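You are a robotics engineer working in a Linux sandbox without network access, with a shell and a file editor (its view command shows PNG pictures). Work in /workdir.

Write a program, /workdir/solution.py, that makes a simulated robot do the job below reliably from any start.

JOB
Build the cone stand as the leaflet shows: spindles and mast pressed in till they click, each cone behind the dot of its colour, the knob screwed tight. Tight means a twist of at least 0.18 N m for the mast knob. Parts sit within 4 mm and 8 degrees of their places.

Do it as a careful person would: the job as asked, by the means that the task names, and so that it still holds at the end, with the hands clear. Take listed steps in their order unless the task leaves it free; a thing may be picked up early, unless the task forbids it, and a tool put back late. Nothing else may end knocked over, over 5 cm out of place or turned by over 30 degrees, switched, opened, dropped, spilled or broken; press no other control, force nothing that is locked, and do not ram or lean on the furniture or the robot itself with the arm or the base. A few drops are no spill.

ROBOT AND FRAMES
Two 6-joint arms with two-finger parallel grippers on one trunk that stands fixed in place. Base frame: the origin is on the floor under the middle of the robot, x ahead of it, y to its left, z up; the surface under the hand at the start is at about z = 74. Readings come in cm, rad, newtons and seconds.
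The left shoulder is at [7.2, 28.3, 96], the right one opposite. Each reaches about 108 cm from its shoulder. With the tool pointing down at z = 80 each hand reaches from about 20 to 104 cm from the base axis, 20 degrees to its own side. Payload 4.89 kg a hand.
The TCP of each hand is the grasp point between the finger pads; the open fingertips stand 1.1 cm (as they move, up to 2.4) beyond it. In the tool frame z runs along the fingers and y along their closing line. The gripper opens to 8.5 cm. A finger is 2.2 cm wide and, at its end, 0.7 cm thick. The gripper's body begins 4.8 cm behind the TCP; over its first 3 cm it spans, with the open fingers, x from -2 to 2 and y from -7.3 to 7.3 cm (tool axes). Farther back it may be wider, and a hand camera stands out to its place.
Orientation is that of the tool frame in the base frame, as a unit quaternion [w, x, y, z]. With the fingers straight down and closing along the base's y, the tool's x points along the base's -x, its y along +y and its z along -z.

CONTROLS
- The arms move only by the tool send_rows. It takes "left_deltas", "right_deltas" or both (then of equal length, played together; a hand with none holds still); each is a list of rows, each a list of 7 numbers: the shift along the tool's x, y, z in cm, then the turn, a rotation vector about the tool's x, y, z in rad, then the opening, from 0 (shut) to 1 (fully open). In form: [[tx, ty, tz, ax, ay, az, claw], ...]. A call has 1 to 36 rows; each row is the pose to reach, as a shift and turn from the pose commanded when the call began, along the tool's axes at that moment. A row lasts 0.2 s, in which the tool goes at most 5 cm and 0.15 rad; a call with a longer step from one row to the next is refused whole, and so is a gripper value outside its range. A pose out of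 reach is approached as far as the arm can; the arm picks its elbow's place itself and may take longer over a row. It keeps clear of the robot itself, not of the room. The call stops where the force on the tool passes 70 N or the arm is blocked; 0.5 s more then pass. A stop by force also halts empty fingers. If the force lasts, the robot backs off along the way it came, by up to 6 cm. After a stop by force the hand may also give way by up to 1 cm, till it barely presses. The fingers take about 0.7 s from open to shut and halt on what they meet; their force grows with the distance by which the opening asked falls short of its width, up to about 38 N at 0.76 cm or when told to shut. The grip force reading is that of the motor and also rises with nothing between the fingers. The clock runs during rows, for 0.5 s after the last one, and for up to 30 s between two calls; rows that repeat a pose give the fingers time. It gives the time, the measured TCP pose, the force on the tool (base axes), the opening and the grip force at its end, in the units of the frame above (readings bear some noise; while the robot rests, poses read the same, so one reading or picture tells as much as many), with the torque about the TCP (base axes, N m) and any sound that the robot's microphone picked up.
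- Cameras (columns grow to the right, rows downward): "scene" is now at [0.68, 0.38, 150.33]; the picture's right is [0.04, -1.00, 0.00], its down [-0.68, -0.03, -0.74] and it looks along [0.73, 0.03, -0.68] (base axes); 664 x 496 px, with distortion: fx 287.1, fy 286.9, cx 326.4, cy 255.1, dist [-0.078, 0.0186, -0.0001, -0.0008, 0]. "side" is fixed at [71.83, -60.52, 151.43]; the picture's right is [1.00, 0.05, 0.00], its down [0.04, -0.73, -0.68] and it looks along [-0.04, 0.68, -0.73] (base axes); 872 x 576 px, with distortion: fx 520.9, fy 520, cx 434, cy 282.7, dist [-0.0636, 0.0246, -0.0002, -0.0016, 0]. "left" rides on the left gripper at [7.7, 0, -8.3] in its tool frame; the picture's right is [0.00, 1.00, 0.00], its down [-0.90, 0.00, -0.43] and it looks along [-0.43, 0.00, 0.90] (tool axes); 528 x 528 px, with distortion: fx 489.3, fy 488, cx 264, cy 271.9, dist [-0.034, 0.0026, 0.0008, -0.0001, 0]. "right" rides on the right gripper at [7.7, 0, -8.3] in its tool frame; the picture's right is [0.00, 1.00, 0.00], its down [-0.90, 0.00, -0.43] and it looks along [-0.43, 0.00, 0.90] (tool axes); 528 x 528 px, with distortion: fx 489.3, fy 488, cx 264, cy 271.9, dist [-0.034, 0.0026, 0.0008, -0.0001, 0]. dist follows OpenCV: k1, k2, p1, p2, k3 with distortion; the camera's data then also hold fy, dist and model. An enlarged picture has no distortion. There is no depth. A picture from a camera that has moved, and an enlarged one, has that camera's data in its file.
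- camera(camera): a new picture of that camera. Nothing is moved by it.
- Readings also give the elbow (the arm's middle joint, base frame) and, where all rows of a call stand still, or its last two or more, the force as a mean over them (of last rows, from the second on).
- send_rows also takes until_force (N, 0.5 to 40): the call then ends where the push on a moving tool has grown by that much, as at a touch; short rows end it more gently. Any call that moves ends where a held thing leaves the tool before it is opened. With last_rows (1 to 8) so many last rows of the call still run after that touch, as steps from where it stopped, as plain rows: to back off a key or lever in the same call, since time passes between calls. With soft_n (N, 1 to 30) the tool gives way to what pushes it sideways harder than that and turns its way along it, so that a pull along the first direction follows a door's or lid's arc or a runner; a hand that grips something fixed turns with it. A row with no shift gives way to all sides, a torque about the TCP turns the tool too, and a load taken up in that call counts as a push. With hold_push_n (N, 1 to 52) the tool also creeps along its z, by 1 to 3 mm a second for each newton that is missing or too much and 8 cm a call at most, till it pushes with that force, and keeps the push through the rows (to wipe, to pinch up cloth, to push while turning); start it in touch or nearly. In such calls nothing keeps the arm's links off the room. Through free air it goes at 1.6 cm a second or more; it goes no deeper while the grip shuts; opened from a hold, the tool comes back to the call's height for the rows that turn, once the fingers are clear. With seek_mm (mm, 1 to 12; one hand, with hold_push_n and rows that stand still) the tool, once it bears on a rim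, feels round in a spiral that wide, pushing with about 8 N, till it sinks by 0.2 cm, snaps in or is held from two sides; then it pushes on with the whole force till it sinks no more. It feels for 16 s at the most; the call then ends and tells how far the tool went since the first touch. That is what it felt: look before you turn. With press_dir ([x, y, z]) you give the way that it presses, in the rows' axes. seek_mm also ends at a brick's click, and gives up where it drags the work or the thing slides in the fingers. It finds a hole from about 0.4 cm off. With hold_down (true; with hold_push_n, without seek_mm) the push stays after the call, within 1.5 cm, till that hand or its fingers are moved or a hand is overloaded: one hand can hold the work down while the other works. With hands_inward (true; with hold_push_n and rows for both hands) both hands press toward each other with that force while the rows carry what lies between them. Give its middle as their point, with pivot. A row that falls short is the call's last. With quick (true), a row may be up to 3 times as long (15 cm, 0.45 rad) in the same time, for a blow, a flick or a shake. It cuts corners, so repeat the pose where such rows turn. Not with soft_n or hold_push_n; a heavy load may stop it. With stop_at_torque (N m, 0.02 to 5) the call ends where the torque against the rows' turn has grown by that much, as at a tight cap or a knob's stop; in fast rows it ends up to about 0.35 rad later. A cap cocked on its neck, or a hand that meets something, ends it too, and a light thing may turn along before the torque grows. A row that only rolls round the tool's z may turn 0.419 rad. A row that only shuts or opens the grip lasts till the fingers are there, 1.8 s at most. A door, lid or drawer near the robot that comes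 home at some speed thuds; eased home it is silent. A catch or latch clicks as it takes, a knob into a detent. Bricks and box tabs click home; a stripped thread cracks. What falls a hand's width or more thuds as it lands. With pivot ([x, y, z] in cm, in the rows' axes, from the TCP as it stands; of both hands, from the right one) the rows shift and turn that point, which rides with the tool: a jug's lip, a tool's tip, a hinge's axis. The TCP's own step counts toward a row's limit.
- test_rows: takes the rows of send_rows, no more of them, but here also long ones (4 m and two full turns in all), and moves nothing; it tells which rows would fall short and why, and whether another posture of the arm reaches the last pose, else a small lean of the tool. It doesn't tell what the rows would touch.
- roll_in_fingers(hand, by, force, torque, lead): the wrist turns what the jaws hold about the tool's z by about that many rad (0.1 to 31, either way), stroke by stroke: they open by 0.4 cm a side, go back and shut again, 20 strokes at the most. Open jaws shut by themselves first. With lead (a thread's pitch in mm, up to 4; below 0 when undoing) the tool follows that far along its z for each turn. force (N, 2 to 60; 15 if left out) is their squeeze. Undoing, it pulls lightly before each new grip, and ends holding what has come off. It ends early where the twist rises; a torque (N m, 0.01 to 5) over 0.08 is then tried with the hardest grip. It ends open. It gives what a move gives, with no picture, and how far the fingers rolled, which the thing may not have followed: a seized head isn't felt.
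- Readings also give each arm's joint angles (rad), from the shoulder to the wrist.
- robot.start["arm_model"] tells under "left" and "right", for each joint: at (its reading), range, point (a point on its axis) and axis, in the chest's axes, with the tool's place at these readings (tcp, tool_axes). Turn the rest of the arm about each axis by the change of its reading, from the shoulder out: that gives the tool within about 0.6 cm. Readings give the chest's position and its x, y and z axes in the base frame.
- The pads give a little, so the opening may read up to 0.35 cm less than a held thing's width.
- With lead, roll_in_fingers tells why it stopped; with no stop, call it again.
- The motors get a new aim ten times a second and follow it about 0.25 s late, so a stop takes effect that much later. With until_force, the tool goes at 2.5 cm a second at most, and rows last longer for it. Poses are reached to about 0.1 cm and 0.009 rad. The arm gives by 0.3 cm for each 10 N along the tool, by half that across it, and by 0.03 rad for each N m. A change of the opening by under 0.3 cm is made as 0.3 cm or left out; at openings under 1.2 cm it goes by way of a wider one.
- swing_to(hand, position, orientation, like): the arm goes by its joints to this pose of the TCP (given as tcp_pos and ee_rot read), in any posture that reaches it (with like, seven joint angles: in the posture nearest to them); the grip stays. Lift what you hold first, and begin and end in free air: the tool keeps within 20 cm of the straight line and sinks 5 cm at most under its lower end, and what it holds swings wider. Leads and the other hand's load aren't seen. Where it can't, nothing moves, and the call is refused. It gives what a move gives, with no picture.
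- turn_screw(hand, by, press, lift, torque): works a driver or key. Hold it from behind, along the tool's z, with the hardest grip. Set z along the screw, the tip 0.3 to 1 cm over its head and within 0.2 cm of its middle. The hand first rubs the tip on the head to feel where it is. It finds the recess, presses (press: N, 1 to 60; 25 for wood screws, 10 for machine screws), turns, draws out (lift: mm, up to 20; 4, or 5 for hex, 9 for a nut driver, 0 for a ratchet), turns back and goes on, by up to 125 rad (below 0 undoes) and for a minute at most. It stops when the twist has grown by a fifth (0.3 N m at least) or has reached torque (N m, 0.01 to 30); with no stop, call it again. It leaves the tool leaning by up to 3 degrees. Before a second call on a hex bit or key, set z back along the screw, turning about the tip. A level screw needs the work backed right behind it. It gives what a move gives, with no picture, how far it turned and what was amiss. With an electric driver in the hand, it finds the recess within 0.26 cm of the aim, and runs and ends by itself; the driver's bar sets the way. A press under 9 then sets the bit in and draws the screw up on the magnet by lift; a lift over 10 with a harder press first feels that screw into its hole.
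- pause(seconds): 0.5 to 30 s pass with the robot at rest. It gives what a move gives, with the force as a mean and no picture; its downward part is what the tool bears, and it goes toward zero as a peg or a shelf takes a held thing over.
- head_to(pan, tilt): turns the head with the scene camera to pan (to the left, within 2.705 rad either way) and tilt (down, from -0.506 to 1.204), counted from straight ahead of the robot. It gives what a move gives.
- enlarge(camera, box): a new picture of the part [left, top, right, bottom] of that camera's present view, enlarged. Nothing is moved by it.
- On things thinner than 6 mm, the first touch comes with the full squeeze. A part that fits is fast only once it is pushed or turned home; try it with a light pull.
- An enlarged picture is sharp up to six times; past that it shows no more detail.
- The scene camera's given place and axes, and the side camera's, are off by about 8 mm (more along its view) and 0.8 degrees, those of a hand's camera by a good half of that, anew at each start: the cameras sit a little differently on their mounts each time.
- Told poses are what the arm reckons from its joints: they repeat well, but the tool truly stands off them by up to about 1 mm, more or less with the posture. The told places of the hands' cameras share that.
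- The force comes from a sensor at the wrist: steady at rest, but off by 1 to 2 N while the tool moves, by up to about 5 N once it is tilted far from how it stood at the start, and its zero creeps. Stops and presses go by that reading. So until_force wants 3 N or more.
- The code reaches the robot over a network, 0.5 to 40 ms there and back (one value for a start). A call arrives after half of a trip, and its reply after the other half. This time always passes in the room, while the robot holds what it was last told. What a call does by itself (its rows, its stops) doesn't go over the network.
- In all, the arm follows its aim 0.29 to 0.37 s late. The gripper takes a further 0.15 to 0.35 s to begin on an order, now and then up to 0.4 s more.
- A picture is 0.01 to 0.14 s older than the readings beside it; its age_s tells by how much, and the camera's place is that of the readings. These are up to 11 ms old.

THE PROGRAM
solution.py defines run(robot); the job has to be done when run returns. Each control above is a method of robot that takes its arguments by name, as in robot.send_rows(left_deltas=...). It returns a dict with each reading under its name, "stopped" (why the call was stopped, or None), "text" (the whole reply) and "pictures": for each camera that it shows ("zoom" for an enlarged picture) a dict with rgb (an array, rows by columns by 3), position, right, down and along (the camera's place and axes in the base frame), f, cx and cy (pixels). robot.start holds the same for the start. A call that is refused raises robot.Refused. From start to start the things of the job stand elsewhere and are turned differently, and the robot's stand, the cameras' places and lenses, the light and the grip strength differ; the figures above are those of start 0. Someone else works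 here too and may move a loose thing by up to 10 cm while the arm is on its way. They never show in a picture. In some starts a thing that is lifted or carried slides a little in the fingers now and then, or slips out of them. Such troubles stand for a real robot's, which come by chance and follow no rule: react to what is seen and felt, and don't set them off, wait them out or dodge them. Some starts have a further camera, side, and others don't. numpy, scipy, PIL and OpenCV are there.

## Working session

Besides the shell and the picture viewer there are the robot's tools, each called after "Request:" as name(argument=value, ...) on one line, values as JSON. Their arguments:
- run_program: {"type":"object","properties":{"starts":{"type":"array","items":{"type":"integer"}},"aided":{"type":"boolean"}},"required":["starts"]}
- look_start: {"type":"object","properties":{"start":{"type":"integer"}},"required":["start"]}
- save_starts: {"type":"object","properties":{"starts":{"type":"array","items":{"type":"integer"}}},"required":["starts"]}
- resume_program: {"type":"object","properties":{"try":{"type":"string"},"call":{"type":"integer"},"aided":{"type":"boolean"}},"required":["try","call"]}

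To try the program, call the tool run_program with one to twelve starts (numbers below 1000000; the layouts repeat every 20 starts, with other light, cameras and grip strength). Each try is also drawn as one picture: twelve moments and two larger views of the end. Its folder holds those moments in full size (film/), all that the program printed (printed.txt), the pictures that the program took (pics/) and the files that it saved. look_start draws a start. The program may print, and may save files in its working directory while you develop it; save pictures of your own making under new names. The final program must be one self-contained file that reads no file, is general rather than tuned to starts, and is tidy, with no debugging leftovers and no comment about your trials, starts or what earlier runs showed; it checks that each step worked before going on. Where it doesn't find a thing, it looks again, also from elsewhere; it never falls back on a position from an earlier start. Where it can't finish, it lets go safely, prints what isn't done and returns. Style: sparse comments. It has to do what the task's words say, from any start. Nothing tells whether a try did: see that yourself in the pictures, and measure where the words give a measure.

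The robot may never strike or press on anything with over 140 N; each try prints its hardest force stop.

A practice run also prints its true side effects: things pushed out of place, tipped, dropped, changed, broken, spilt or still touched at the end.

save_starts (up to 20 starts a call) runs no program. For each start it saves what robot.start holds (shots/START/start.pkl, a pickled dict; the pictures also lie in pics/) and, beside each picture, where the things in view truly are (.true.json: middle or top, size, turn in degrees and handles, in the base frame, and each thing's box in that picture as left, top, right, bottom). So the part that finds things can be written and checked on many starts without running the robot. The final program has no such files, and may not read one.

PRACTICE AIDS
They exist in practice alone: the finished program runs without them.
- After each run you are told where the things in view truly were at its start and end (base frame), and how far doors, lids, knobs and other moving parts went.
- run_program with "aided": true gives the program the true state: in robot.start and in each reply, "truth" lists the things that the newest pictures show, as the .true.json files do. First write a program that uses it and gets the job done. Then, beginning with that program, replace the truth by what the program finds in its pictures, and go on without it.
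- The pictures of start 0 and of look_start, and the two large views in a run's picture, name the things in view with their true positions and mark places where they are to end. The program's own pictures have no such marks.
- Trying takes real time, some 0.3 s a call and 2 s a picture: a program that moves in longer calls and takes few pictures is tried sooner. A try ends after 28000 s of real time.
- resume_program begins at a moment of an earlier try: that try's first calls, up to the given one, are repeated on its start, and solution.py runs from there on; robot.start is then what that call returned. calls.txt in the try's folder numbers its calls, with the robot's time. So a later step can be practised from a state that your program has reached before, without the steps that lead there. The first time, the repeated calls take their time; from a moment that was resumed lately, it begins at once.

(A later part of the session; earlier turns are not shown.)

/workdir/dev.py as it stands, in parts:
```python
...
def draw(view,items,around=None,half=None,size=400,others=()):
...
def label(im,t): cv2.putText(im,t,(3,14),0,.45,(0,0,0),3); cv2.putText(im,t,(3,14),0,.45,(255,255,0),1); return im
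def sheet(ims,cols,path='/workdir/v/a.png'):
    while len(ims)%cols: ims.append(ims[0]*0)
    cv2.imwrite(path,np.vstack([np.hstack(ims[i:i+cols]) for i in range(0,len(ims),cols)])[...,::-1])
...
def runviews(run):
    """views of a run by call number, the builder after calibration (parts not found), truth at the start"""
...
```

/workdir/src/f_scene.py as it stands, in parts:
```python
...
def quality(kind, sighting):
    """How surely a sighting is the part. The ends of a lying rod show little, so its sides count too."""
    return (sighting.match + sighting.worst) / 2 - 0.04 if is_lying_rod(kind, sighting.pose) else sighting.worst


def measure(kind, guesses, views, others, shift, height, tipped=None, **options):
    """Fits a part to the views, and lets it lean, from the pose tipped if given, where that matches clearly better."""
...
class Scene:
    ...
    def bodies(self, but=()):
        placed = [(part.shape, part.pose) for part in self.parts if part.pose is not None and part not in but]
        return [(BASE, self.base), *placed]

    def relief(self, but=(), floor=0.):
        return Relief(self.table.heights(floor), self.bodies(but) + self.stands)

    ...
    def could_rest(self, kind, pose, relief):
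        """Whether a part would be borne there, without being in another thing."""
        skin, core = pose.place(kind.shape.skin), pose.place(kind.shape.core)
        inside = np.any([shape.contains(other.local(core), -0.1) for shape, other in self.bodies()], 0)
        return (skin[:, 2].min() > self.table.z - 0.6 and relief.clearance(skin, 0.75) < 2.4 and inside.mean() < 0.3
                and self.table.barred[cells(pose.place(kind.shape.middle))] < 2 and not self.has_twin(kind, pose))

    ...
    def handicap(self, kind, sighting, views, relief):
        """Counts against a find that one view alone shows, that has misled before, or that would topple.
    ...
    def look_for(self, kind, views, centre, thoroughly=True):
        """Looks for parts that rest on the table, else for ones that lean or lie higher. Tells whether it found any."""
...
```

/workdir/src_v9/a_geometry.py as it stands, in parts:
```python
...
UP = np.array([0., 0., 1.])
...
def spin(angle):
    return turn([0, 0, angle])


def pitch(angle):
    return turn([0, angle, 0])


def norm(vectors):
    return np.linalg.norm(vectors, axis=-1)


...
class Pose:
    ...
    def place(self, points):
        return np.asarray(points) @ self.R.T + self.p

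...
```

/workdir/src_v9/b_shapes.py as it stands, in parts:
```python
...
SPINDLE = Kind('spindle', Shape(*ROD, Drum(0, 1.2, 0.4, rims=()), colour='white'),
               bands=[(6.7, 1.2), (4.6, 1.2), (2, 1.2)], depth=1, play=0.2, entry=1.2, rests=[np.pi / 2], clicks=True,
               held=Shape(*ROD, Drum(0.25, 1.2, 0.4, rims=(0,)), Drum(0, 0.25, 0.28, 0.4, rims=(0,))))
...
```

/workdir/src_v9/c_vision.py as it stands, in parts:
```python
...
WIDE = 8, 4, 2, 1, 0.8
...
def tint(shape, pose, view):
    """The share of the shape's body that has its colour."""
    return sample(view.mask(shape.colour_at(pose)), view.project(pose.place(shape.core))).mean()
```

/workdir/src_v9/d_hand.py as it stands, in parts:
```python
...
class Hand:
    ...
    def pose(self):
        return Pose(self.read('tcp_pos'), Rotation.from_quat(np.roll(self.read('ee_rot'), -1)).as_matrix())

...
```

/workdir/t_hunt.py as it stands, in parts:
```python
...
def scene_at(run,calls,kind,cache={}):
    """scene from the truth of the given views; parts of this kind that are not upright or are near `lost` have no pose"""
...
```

```bash
cd /workdir && cat > t_47.py <<'E'
from dev import *
b,V,T0=runviews('runs/038_start47')
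ks=[k for k in sorted(V) if 105<k<135 or 278<k<308]
print(ks)
c=np.array([67.8,9.9,76.2])
sheet([label(draw(V[k],[],c,9,300),str(k)) for k in ks],5)
E
python3 t_47.py
```

```text
[109, 111, 113, 115, 117, 122, 124, 126, 128, 130, 132, 134, 279, 281, 284, 288, 290, 293, 296, 301, 303, 306]
```

View /workdir/v/a.png

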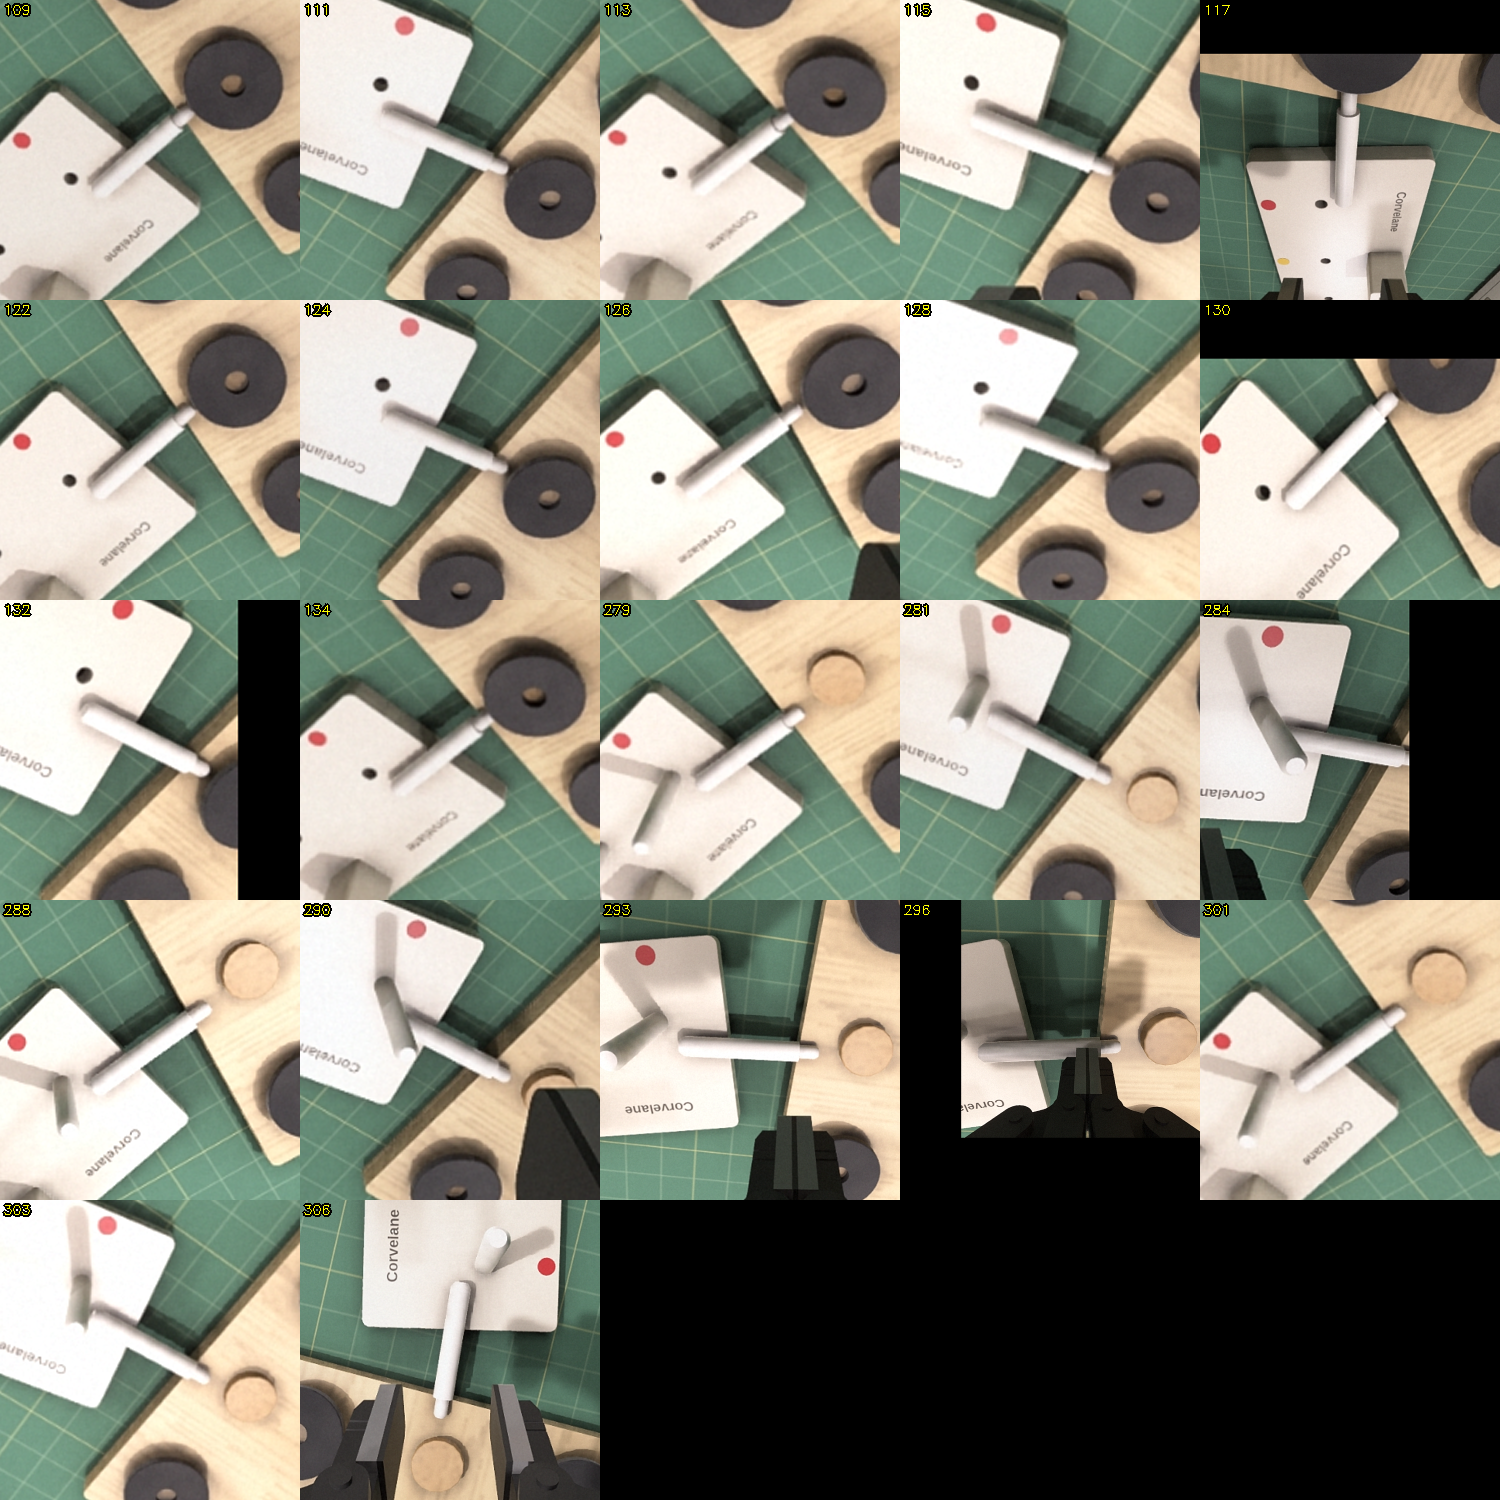

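```bash
cd /workdir && nproc && sed -n 1,149p src/c_vision.py
```

```text
2


# Vision

MOUNT = Pose([7.67, 0, -8.26], pitch(np.radians(-25.5)) @ spin(np.pi / 2))
SIGHT = np.r_[0.08, 0.16, 0.28, np.arange(0.45, 70, 0.35)]
PROFILE = np.arange(-14, 14.1, 0.5)
WIDE = 8, 4, 2, 1, 0.8

# Ranges of log(red / green), log(blue / green) and log(brightness), each less that of the mat.
COLOURS = {'mat': ((-0.17, -0.12, -2), (0.14, 0.1, 0.7)),
           'white': ((0.17, 0.03, -0.3), (0.43, 0.25, 3)),
           'grey': ((0.16, 0.06, -3), (0.43, 0.28, 0.6)),
           'black': ((0.18, 0.06, -3), (0.43, 0.28, 0.1)),
           'metal': ((0.12, -0.2, -3), (0.55, 0.25, 3)),
           'red': ((0.65, -0.15, -3), (3, 0.4, 3)),
           'yellow': ((0.2, -3, -3), (0.8, -0.25, 3)),
           'blue': ((-0.5, 0.35, -3), (0.25, 3, 3)),
           'teal': ((-3, 0.05, -3), (-0.15, 0.33, 3))}


def sample(image, pixels):
    flat = pixels.reshape(-1, pixels.shape[-2], 2).astype(np.float32)
    values = cv2.remap(image, flat, None, cv2.INTER_LINEAR, borderMode=cv2.BORDER_REPLICATE)
    return values.reshape(pixels.shape[:-1] + image.shape[2:])


class View:
    """A hand camera's picture. The mount is the hand's, so a later calibration applies to it too."""

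    def __init__(self, hand, picture):
        axes = np.array([picture['right'], picture['down'], picture['along']]).T
        self.hand, self.tool = hand, Pose(hand.pose.p, turn(rotvec(axes @ MOUNT.R.T)))
        self.fingers = fingers(hand.width, hand.width)
        self.focal = np.array([picture['f'], picture['fy']])
        self.centre = np.array([picture['cx'], picture['cy']])
        self.dist = picture['dist']
        rgb = cv2.GaussianBlur(picture['rgb'].astype(np.float32), (0, 0), 0.7)
        self.size = np.array(rgb.shape[1::-1])
        self.slopes = [cv2.Scharr(rgb, -1, *d, scale=1 / 32) for d in ((1, 0), (0, 1))]
        self.grain = max(1.5, 2 * np.median(norm(self.slopes[0])))
        logs = np.log(rgb + 12)
        self.tones = np.dstack([logs[..., 0] - logs[..., 1], logs[..., 2] - logs[..., 1], logs.mean(-1)])

    def past_fingers(self, dimmed=()):
        """1 where the view is free, 0 on the fingers and a half on the dimmed bodies."""
        free = np.ones(self.size[::-1], np.float32)
        for shape, pose in [*dimmed, (self.fingers, self.tool)]:
            for piece in shape.solids:
                corners = self.project(pose.place(piece.skin(9 if isinstance(piece, Block) else 0.8)))
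                cv2.fillConvexPoly(free, cv2.convexHull(np.int32(corners)), 0.5 * (shape is not self.fingers))
        return free

    def mask(self, colour):
        low, high = self.hand.mat_tone + np.array(COLOURS[colour])
        return cv2.inRange(self.tones, low, high).astype(np.float32) / 255

    def directions(self, blur):
        """Each pixel's edge direction, as the cosine and sine of twice its angle, faded where edges are weak."""
        gx, gy = self.slopes
        xx, yy, xy = (cv2.GaussianBlur((a * b).sum(-1), (0, 0), blur) for a, b in ((gx, gx), (gy, gy), (gx, gy)))
        return np.float32(np.dstack([xx - yy, 2 * xy]) / (xx + yy + 6 * self.grain ** 2)[..., None])

    @property
    def camera(self):
        return self.tool @ self.hand.mount

    def project(self, points, camera=None):
        q = (camera or self.camera).local(points)
        depth = np.maximum(q[..., 2], 0.1)
        x, y = np.clip(q[..., 0] / depth, -2, 2), np.clip(q[..., 1] / depth, -2, 2)
        k1, k2, p1, p2, _ = self.dist
        r = x * x + y * y
        gain = 1 + r * (k1 + k2 * r) + 2 * (p1 * y + p2 * x)
        return np.stack([x * gain + p2 * r, y * gain + p1 * r], -1) * self.focal + self.centre

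    def framed(self, pixels):
        inside = (pixels > 3) & (pixels < self.size - 4)
        return inside[..., 0] & inside[..., 1]

    def hidden(self, points, bodies, margin):
        sight = unit(self.camera.p - points)
        covered = np.zeros(len(points), bool)
        for shape, pose in bodies:
            offset = pose.place(shape.middle) - points
            along = (offset * sight).sum(1)
            near = norm(offset - np.maximum(along, 0)[:, None] * sight) < shape.radius + margin
            if near.any():
                steps = SIGHT[(SIGHT > along[near].min() - shape.radius) & (SIGHT < along[near].max() + shape.radius)]
                rays = pose.local(points[near])[:, None] + steps[:, None] * (sight[near] @ pose.R)[:, None]
                covered[near] |= shape.contains(rays, margin).any(1)
        return covered

    def outline(self, shape, pose, others=None):
        """The visible edge points, their normals in the picture, and the share that nothing else hides."""
        points, tangents = shape.edges(pose.local(self.camera.p))
        points, tangents = pose.place(points), tangents @ pose.R.T
        own = ~self.hidden(points, [(shape, pose)], -0.02)
        points, tangents = points[own], tangents[own]
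        pixels = self.project(points)
        along = (self.project(points + 0.01 * tangents) - pixels) * 100
        keep = self.framed(pixels) & (norm(along) > 2)
        if others is not None:
            keep[keep] = ~self.hidden(points[keep], [(self.fingers, self.tool), *others], 0.08)
        return points[keep], unit(along[keep])[:, ::-1] * [1, -1], keep.mean()

    def peaks(self, pixels, normals):
        """Places and strengths of the picture's edges along each normal."""
        places = pixels[:, None] + PROFILE[:, None] * normals[:, None]
        gx, gy = (sample(slope, places) for slope in self.slopes)
        nx, ny = normals.T[..., None, None]
        across, along = norm(gx * nx + gy * ny), norm(gy * nx - gx * ny)
        before, value, after = across[:, :-4], across[:, 2:-2], across[:, 4:]
        is_peak = (value >= across[:, 1:-3]) & (value > across[:, 3:-1]) & (value > before) & (value > after)
        offset = PROFILE[2:-2] + 0.5 * (after - before) / np.maximum(2 * value - before - after, 1e-3) * is_peak
        strength = value ** 2 / (value ** 2 + self.grain ** 2 + 4 * along[:, 2:-2] ** 2)
        return offset, is_peak * strength ** 2 * (value / (value.max(1, keepdims=True) + 1e-3)) ** 0.25


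class Sighting:
    """A pose, with how well its edges match in the two views that suit it best: all, and in the worst direction.

    evidence weighs the edges that were found against those that were not, in all views."""

    def __init__(self, pose, matches=(), evidence=0.):
        self.pose, self.matches, self.evidence = pose, [match for match, _ in matches], evidence
        self.match, self.worst = np.mean(sorted(matches)[-2:], 0) if matches else (0, 0)


def by_direction(normals):
    """How much each edge point counts toward each of eight directions in the picture."""
    return (normals @ circle(1, 0, 16)[:8, :2].T) ** 4 + 1e-4


def fit(shape, guess, views, slack, others=(), frame=np.eye(3), pivot=None, widths=(4, 2, 1, 0.8), seen=0.2):
    """Moves the shape till its edges lie on those of the pictures that show at least the share seen of them.

    slack is the expected error of the guess: shifts along, then turns about, the axes of frame."""
    slack = np.array(slack, float)
    pivot = guess.place(shape.middle) if pivot is None else pivot
    state = np.zeros(6)

    def posed(change):
        shift, twist = (change * slack).reshape(2, 3) @ frame.T
        return guess.turned(twist, pivot).shifted(shift)

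    for width in widths:
        pose, nudged, rows = posed(state), [posed(state + d) for d in np.eye(6) * 0.01], {}
        for view in views:
```

```bash
cd /workdir && cat > t_47.py <<'E'
from t_hunt import *
import dev
run='038_start47'
true=Pose([67.8,9.9,76.2]) @ Pose(R=spin(np.radians(-172+90))@pitch(np.pi/2)) @ Pose(-4.1*UP)
print(true.p,true.axis)
ims=[]
for calls in (109,111),(113,115),(122,124),(126,128),(130,132),(279,281),(288,290),(301,303):
    sc,views,tr=scene_at(run,calls,SPINDLE); others=sc.bodies(); kind=SPINDLE
    tf=measure(kind,[true],views,others,.3,.3,true,widths=WIDE,seen=.45)
    print(calls,'truth fit %.2f/%.2f q%.2f'%(tf.match,tf.worst,quality(kind,tf)),tf.matches,'handicap %.2f'%sc.handicap(kind,tf,views,sc.relief()),'rest',sc.could_rest(kind,tf.pose,sc.relief()),tf.pose.p,tf.pose.axis,'tint',[tint(kind.shape,tf.pose,v) for v in views])
    out=[]
    def DBG(kind,view,rough,fine,ok):
        m=fine.pose.place(kind.shape.middle); d=norm(m-[67.8,9.9,76.2])
        sco=(quality(kind,rough)+2*quality(kind,fine))/3-sc.handicap(kind,fine,views,sc.relief())
        if d<5: print('    s%.2f r%.2f/%.2f f%.2f/%.2f n%d d%.1f'%(sco,rough.match,rough.worst,fine.match,fine.worst,len(fine.matches),d),fine.pose.axis,rough.pose.place(kind.shape.middle),ok)
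    dev.DBG=DBG
    t=time.time(); sc.look_for(kind,views,np.array([67,10,74.]),False); print('  %.0fs'%(time.time()-t))
    ims+=[label(draw(v,[(kind.shape,tf.pose)],true.place(kind.shape.middle),7,300),str(calls)) for v in views]
sheet(ims,4)
E
python3 t_47.py
```

```text
[67.229 13.96  76.2  ] [ 0.139 -0.99   0.   ]
(109, 111) truth fit 0.40/0.10 q0.21 [np.float64(0.4536491212286058), np.float64(0.34657322928796497)] handicap 0.00 rest True [67.016 13.366 76.015] [ 0.17  -0.985 -0.   ] tint [np.float32(1.0), np.float32(1.0)]
    s0.20 r0.34/0.25 f0.32/0.10 n2 d2.0 [ 0.235 -0.931 -0.28 ] [68.285  7.499 74.331] True
    s0.21 r0.37/0.02 f0.42/0.13 n2 d0.7 [ 0.166 -0.986  0.   ] [68.     9.303 75.314] True
    s0.14 r0.40/0.10 f0.16/0.11 n2 d2.0 [0.008 1.    0.   ] [68.001  8.104 75.708] True
    s0.21 r0.25/0.19 f0.43/0.12 n2 d0.7 [ 0.166 -0.986 -0.   ] [67.231  9.11  76.849] True
  20s
(113, 115) truth fit 0.41/0.11 q0.22 [np.float64(0.42542599238213824), np.float64(0.3869215863988975)] handicap 0.00 rest True [66.919 13.534 76.207] [ 0.175 -0.985  0.   ] tint [np.float32(1.0), np.float32(1.0)]
    s0.49 r0.61/0.54 f0.61/0.55 n1 d1.9 [-0.172  0.985 -0.   ] [67.621  8.577 74.888] False
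    s0.16 r0.31/0.18 f0.20/0.14 n2 d1.5 [ 0.174  0.948 -0.268] [68.357  8.421 74.974] True
    s0.25 r0.32/0.18 f0.38/0.38 n1 d2.4 [ 0.141 -0.99   0.   ] [68.788  9.635 74.297] True
    s0.25 r0.37/0.31 f0.40/0.13 n2 d0.8 [ 0.119 -0.988  0.101] [66.253  8.478 77.208] True
    s0.03 r0.23/0.17 f0.32/0.11 n2 d1.2 [ 0.153 -0.988  0.   ] [67.594  8.88  76.224] True
    s0.23 r0.42/0.18 f0.41/0.11 n2 d0.5 [ 0.175 -0.985  0.   ] [67.585  9.568 76.322] True
    s0.19 r0.38/0.10 f0.36/0.09 n2 d0.8 [ 0.168 -0.986  0.003] [67.556  8.839 76.629] True
    s0.30 r0.47/0.37 f0.39/0.21 n2 d2.1 [-0.185  0.983 -0.001] [67.121  8.562 75.76 ] False
    s0.29 r0.41/0.37 f0.39/0.22 n2 d2.1 [-0.184  0.983 -0.001] [67.206  8.568 75.623] True
    s0.16 r0.23/0.21 f0.31/0.06 n2 d1.4 [ 0.102 -0.988  0.114] [67.259  8.34  76.778] True
    s0.38 r0.42/0.37 f0.55/0.47 n1 d1.9 [-0.137  0.988 -0.068] [66.802  9.297 76.07 ] False
    s0.19 r0.35/0.05 f0.38/0.10 n2 d0.8 [ 0.057 -0.978  0.203] [68.21   8.232 75.626] True
  16s
(122, 124) truth fit 0.38/0.13 q0.21 [np.float64(0.46461740075401164), np.float64(0.2942637728079755)] handicap 0.00 rest True [67.015 13.4   76.008] [ 0.169 -0.986 -0.   ] tint [np.float32(1.0), np.float32(1.0)]
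    s0.29 r0.33/0.15 f0.56/0.36 n1 d1.3 [-0.145  0.988 -0.05 ] [67.974  7.876 75.13 ] False
    s0.20 r0.29/0.11 f0.38/0.13 n2 d0.7 [ 0.169 -0.986 -0.   ] [67.771  9.357 75.933] True
    s0.21 r0.43/0.08 f0.39/0.11 n2 d0.9 [ 0.159 -0.987  0.01 ] [67.953  9.42  75.326] True
    s0.23 r0.47/0.06 f0.41/0.14 n2 d0.8 [ 0.166 -0.986  0.005] [67.992  9.838 75.02 ] True
    s0.22 r0.28/0.25 f0.38/0.12 n2 d0.6 [ 0.169 -0.986 -0.   ] [67.28   9.079 76.693] True
    s0.21 r0.28/0.21 f0.38/0.12 n2 d0.7 [ 0.169 -0.986 -0.   ] [67.276  9.087 76.694] True
  19s
(126, 128) truth fit 0.34/0.10 q0.18 [np.float64(0.3592728150545417), np.float64(0.3133007447622957)] handicap 0.00 rest True [67.004 13.593 75.893] [ 0.184 -0.983  0.   ] tint [np.float32(1.0), np.float32(1.0)]
    s0.25 r0.36/0.12 f0.42/0.21 n2 d1.7 [-0.169  0.986  0.002] [67.386  8.575 75.293] True
    s0.26 r0.37/0.10 f0.43/0.23 n2 d1.6 [-0.183  0.983 -0.009] [67.053  9.424 75.5  ] True
    s0.36 r0.38/0.31 f0.55/0.44 n1 d2.0 [-0.201  0.979  0.038] [66.986  8.614 75.904] False
    s0.21 r0.25/0.16 f0.34/0.21 n2 d1.9 [-0.183  0.983  0.   ] [67.029  7.801 76.276] True
  14s
(130, 132) truth fit 0.61/0.20 q0.37 [np.float64(0.6167839344573984), np.float64(0.6109680879765992)] handicap 0.00 rest True [66.889 13.475 76.096] [ 0.168 -0.986  0.   ] tint [np.float32(1.0), np.float32(1.0)]
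    s0.14 r0.30/0.14 f0.50/0.19 n1 d1.9 [ 0.046  0.999 -0.   ] [67.98   8.446 75.094] False
    s0.16 r0.30/0.16 f0.24/0.12 n2 d1.1 [-0.178 -0.984  0.   ] [68.111  9.643 75.263] False
    s0.33 r0.38/0.16 f0.62/0.21 n2 d0.5 [ 0.168 -0.986  0.004] [68.124  8.449 76.772] True
    s0.15 r0.29/0.14 f0.25/0.12 n2 d1.2 [-0.171 -0.985  0.   ] [68.095  9.64  74.796] False
    s0.38 r0.68/0.22 f0.62/0.20 n2 d0.5 [ 0.168 -0.986  0.   ] [67.6    9.626 75.648] True
    s0.38 r0.68/0.22 f0.62/0.20 n2 d0.5 [ 0.168 -0.986  0.   ] [67.599  9.623 75.656] True
    s0.32 r0.36/0.15 f0.62/0.21 n2 d0.5 [ 0.168 -0.986  0.003] [68.081  8.459 76.921] True
    s0.20 r0.35/0.15 f0.33/0.15 n2 d1.2 [-0.083 -0.997  0.   ] [68.16   9.665 77.426] False
    s0.35 r0.51/0.20 f0.62/0.21 n2 d0.5 [ 0.168 -0.986  0.004] [67.78   8.239 76.436] True
    s0.38 r0.66/0.22 f0.62/0.20 n2 d0.5 [ 0.168 -0.986  0.   ] [67.592  9.508 75.908] True
  14s
(279, 281) truth fit 0.39/0.09 q0.20 [np.float64(0.41403873285401044), np.float64(0.3676472433309074)] handicap 0.00 rest True [67.544 13.761 75.903] [ 0.073 -0.997  0.   ] tint [np.float32(1.0), np.float32(1.0)]
    s0.19 r0.33/0.14 f0.39/0.06 n2 d1.7 [ 0.07  -0.998  0.004] [68.12   8.122 75.003] False
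    s0.18 r0.32/0.12 f0.38/0.06 n2 d1.8 [ 0.067 -0.998  0.004] [68.095  8.074 74.955] False
    s0.26 r0.46/0.00 f0.44/0.22 n2 d0.8 [ 0.069 -0.998 -0.   ] [68.054  9.685 75.312] True
    s0.26 r0.44/0.10 f0.40/0.25 n2 d2.3 [-0.103  0.995  0.005] [67.991  9.966 75.435] True
    s0.26 r0.44/0.10 f0.40/0.24 n2 d2.3 [-0.104  0.995  0.005] [68.003  9.972 75.404] True
    s0.26 r0.31/0.12 f0.38/0.30 n2 d2.4 [-0.187  0.937  0.296] [68.198 11.726 74.897] False
    s0.26 r0.31/0.13 f0.37/0.31 n2 d2.4 [-0.188  0.936  0.299] [68.266 11.779 74.705] False
  9s
(288, 290) truth fit 0.44/0.08 q0.22 [np.float64(0.43520964320111266), np.float64(0.4476552819350666)] handicap 0.00 rest True [67.393 14.006 76.036] [ 0.087 -0.996  0.   ] tint [np.float32(1.0), np.float32(1.0)]
    s0.34 r0.44/0.38 f0.45/0.33 n2 d3.2 [-0.036  0.999 -0.   ] [68.018 11.46  75.1  ] False
    s0.33 r0.47/0.45 f0.52/0.13 n2 d1.6 [-0.143  0.98   0.137] [67.997 11.481 74.953] False
    s0.28 r0.40/0.31 f0.48/0.14 n2 d2.4 [ 0.034 -0.992  0.12 ] [68.204 11.529 74.84 ] True
    s0.32 r0.52/0.31 f0.43/0.26 n2 d3.7 [-0.087  0.995  0.052] [67.961 11.574 75.017] False
    s0.37 r0.49/0.18 f0.49/0.39 n2 d2.0 [-0.132  0.99   0.048] [67.926 11.442 75.164] True
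    s0.26 r0.38/0.19 f0.43/0.18 n2 d1.5 [ 0.113 -0.994 -0.001] [67.649 11.359 75.986] True
    s0.06 r0.23/0.18 f0.34/0.17 n2 d1.4 [-0.107  0.994  0.   ] [67.314  8.866 76.948] True
  20s
(301, 303) truth fit 0.44/0.22 q0.29 [np.float64(0.4615156125919612), np.float64(0.417463001940896)] handicap 0.00 rest True [67.443 13.915 76.068] [ 0.075 -0.997 -0.   ] tint [np.float32(1.0), np.float32(1.0)]
    s0.19 r0.32/0.12 f0.43/0.04 n2 d1.7 [ 0.071 -0.997  0.002] [68.11   8.213 74.872] False
    s0.26 r0.53/0.00 f0.44/0.20 n2 d0.2 [ 0.075 -0.997 -0.002] [68.116  9.899 75.024] True
    s0.27 r0.52/0.00 f0.44/0.21 n2 d0.3 [ 0.074 -0.997 -0.   ] [68.074  9.968 75.143] True
    s0.26 r0.36/0.12 f0.44/0.21 n2 d0.3 [ 0.074 -0.997 -0.   ] [67.844 11.079 75.454] True
    s0.35 r0.43/0.21 f0.48/0.37 n2 d1.7 [-0.2    0.918  0.342] [67.864 11.593 75.291] True
    s0.35 r0.44/0.22 f0.46/0.37 n2 d1.7 [-0.197  0.92   0.337] [67.915 11.674 75.125] True
    s0.26 r0.35/0.16 f0.44/0.21 n2 d0.2 [ 0.074 -0.997 -0.   ] [67.773  9.853 75.97 ] True
    s0.27 r0.36/0.17 f0.44/0.21 n2 d0.2 [ 0.074 -0.997 -0.   ] [67.76   9.846 76.012] True
    s0.28 r0.40/0.20 f0.44/0.22 n2 d0.1 [ 0.077 -0.997 -0.005] [67.685 11.374 75.83 ] True
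    s0.17 r0.29/0.10 f0.42/0.11 n2 d0.6 [ 0.068 -0.998  0.008] [67.834 11.455 75.858] True
  19s
```

View /workdir/v/a.png

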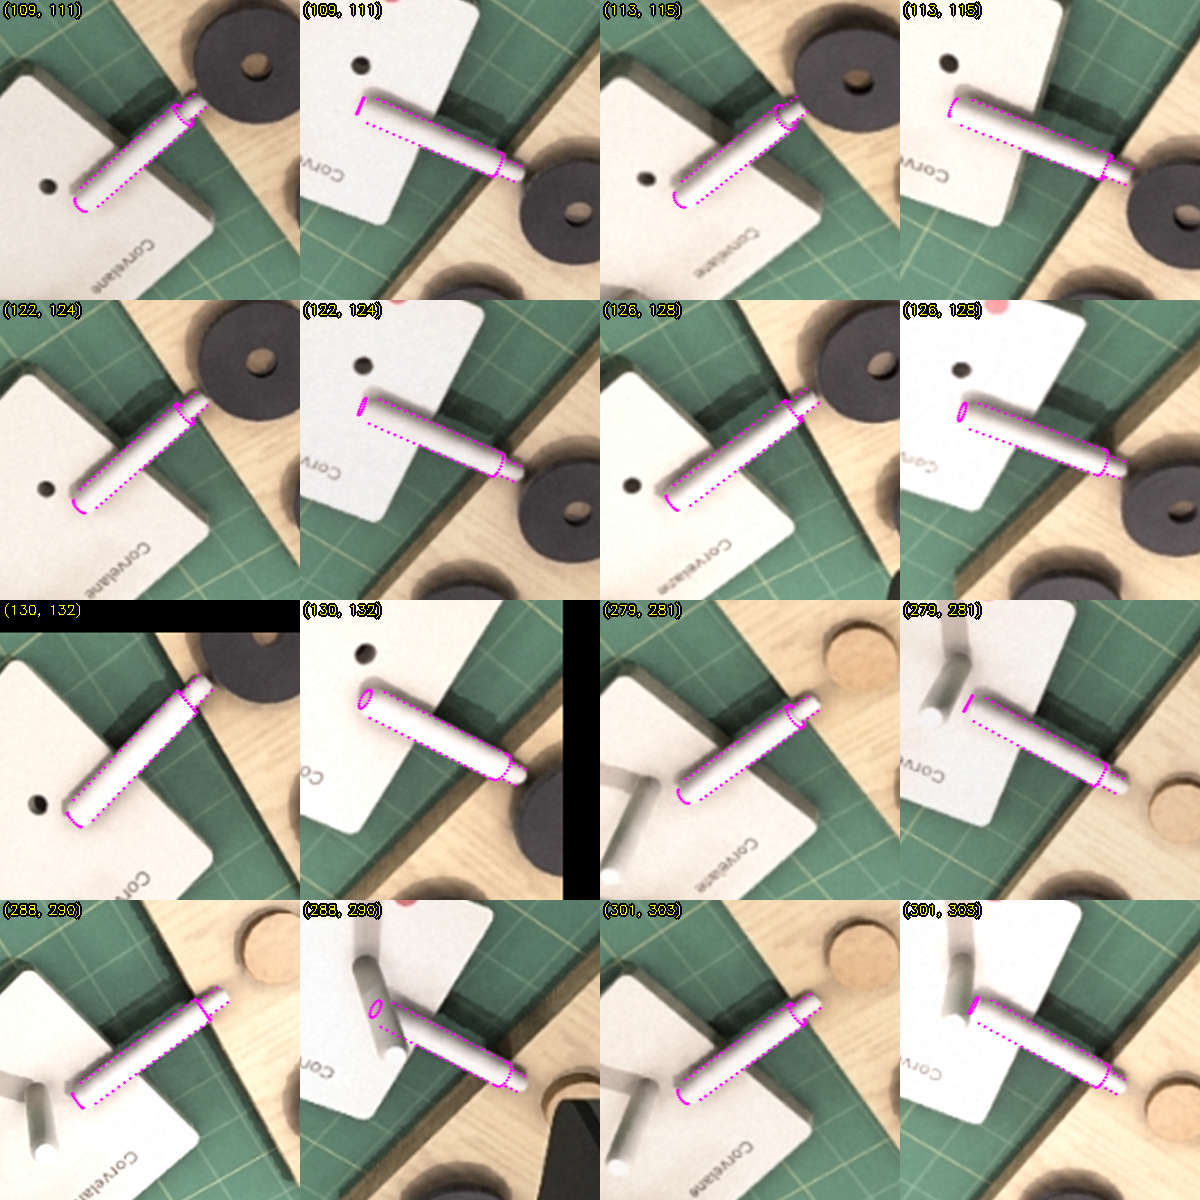

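```bash
cd /workdir && cat x_res.py; cat ed.py; sed -n 100,112p runs/038_start47/calls.txt; grep -n "look_for\|\.find(" src/*.py; cp -r src src_v10
```

```text
# ---- resume harness (development only)
import glob, os
CAP = 99999
class Pic(dict):
    def __missing__(s, k):
        if k == 'rgb': return cv2.imread(s['file'])[..., ::-1].copy()
        raise KeyError(k)
class Replay:
    class Refused(Exception): pass
    def __init__(s, run):
        s.start, s.rec = pickle.load(open(run + '/rec.pkl', 'rb'))[:2]; s.i = k = 0
        files = sorted((f for f in glob.glob(run + '/pics/*.png') if not os.path.basename(f).startswith('000')), key=lambda f: int(os.path.basename(f).split('_')[0]))
        for e in s.rec:
            if e[0] == 'camera':
                for c, p in list(e[2]['pictures'].items()): e[2]['pictures'][c] = Pic(p, file=files[k])
                k += 1
    def __getattr__(s, name):
        def call(**k):
            e = s.rec[s.i]; s.i += 1; assert e[0] == name, (s.i, e[0], name); return e[2]
        return call
def run(robot):
    global CAP
    t0 = time.time()
    for d in RESUMES:
        d = '/workdir/runs/' + d; r = Replay(d)
        hit = [i for i, e in enumerate(r.rec) if all(norm(np.array(e[2].get(k, [0, 0, 0])) - robot.start[k]) < .6 for k in ('left_tcp_pos', 'right_tcp_pos')) and abs(e[2].get('t', 0) - robot.start['t']) < .5]
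        if hit: break
    else: raise SystemError('no record matches %s' % robot.start['t'])
    n = hit[0] + 1; b = Builder(r); sc = b.scene
    views, close = b.survey(); sc.note_supports(); sc.first_views = views + close
    cones = [CONES[c] for c in b.dot_colours(close)]
    L = [l.split(None, 2) for l in open(d + '/log.txt') if l.split() and l.split()[0].isdigit()]; L = [l[2] for l in L if int(l[0]) <= n]
    num = lambda s: np.array(re.findall(r'-?\d+\.?\d*', s), float)
    names = {k.name: k for k in KIT}; part = None
    for l in L:
        if l.startswith('plan '):
            kind = next(k for k in KIT if l[5:].startswith(k.name + ' ') and not l[5:].startswith('cone holder') or l[5:].startswith(k.name) and k is HOLDER); p = num(l[l.index('['):])[:3]
            free = [q for q in sc.parts if q.kind is kind and q.seat is None]
            part = min(free, key=lambda q: 6 if q.pose is None else norm((q.middle - p)[:2]))
        if l.startswith('take '): part.pose = None
        if l.startswith('track_base'):
            v = num(l.replace('ax', '').replace('yaw', '')); sc.set_base(Pose(v[:3], sc.base.R))
        if 'mv ' in l and '->' in l and 'insert' not in l: at = num(l[l.index('->') + 2:])[:3]
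        if l.startswith('insert'): where = at
        if l.startswith('DROP'): part.lose(num(l[l.index('['):])[:3])
        if '==== DONE' in l:
            k = part.kind; z = {SPINDLE: .4, PAD: PLATE, MAST: PLATE, GUIDE: PLATE + SHOULDER}.get(k, PLATE + .6)
            hole = HOLES[cones.index(k)] if k in cones else min((h for h in HOLES if not any(q.kind is k and q.seat is not None and norm(q.seat.p[:2] - h) < 1 for q in sc.parts)), key=lambda h: norm(sc.base.local(where)[:2] - h))
            part.seat = Pose((*SOCKET, z), spin(-np.pi / 2)) if k in (MAST, GUIDE) else Pose((*hole, z)); part.pose = sc.base @ part.seat
    spy = Spy(robot); NOW[0] = robot.start['t']; CAP = NOW[0] + globals().get('MORE', 500)
    for h in b.hands: h.robot, h.reply = spy, robot.start; h.opening = min(h.width, 8.5)
    log('RESUME', d, n, [(q.kind.name, q.seat is not None, q.pose is not None) for q in sc.parts if q.seat is None])
    try:
        todo = [[(k, Pose((*hole, z))) for k, hole in zip(ks, HOLES)] for ks, z in (([SPINDLE] * 3, .4), ([PAD] * 3, PLATE), ([HOLDER] * 3, PLATE + .6), (cones, PLATE + .6))]
        todo += [[(k, Pose((*SOCKET, PLATE + z), spin(-np.pi / 2)))] for k, z in ((MAST, 0), (GUIDE, SHOULDER), (KNOB, SHOULDER + GUIDE.length))]
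        for places in todo:
            if any(q.seat is None for q in sc.parts if q.kind in [k for k, _ in places]): b.fill(places); break
    except BaseException: log(traceback.format_exc()); print(traceback.format_exc()[-300:])
    finally:
        pickle.dump((r.start, REC), open('rec.pkl', 'wb')); log('real %.0f' % (time.time() - t0))
class F:
    def __init__(s,name):
        import glob; s.p=glob.glob('/workdir/src/%s*'%name)[0] if len(name)==1 else '/workdir/'+name; s.s=open(s.p).read()
    def __enter__(s): return s
    def __exit__(s,t,*a):
        if t is None: open(s.p,'w').write(s.s)
    def rep(s,a,b,n=1):
        assert s.s.count(a)==n,(s.s.count(a),a); s.s=s.s.replace(a,b)
    def span(s,a,b,new):
        assert s.s.count(a)==1,(s.s.count(a),a); i=s.s.index(a); j=s.s.index(b,i+1) if b else len(s.s); s.s=s.s[:i]+new+s.s[j:]
100 271.3 s send_rows
101 273.4 s send_rows
102 274.4 s send_rows
103 275.8 s send_rows
104 277.0 s send_rows
105 277.1 s camera
106 278.8 s send_rows
107 280.4 s send_rows
108 283.6 s send_rows
109 283.6 s camera
110 286.5 s send_rows
111 286.5 s camera
112 319.3 s send_rows
src/f_scene.py:195:    def look_for(self, kind, views, centre, thoroughly=True):
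src/f_scene.py:198:        self.find(kind, views, centre, 22, [0.6, PLATE], [0, *kind.rests])
src/f_scene.py:201:            self.find(kind, views, centre, 16, floors, [0, *kind.rests, 0.4, 0.8, 1.2, 1.5])
src/f_scene.py:208:            self.find(kind, views[::-1] if on_left else views, TABLE_MIDDLE, 60, [1.7 if kind is PAD else 0.6],
src/f_scene.py:227:                part.disturbed = self.look_for(kind, views, old.p)
src/g_builder.py:98:            if scene.look_for(part.kind, views, spot, thoroughly=again or spot is near):
```

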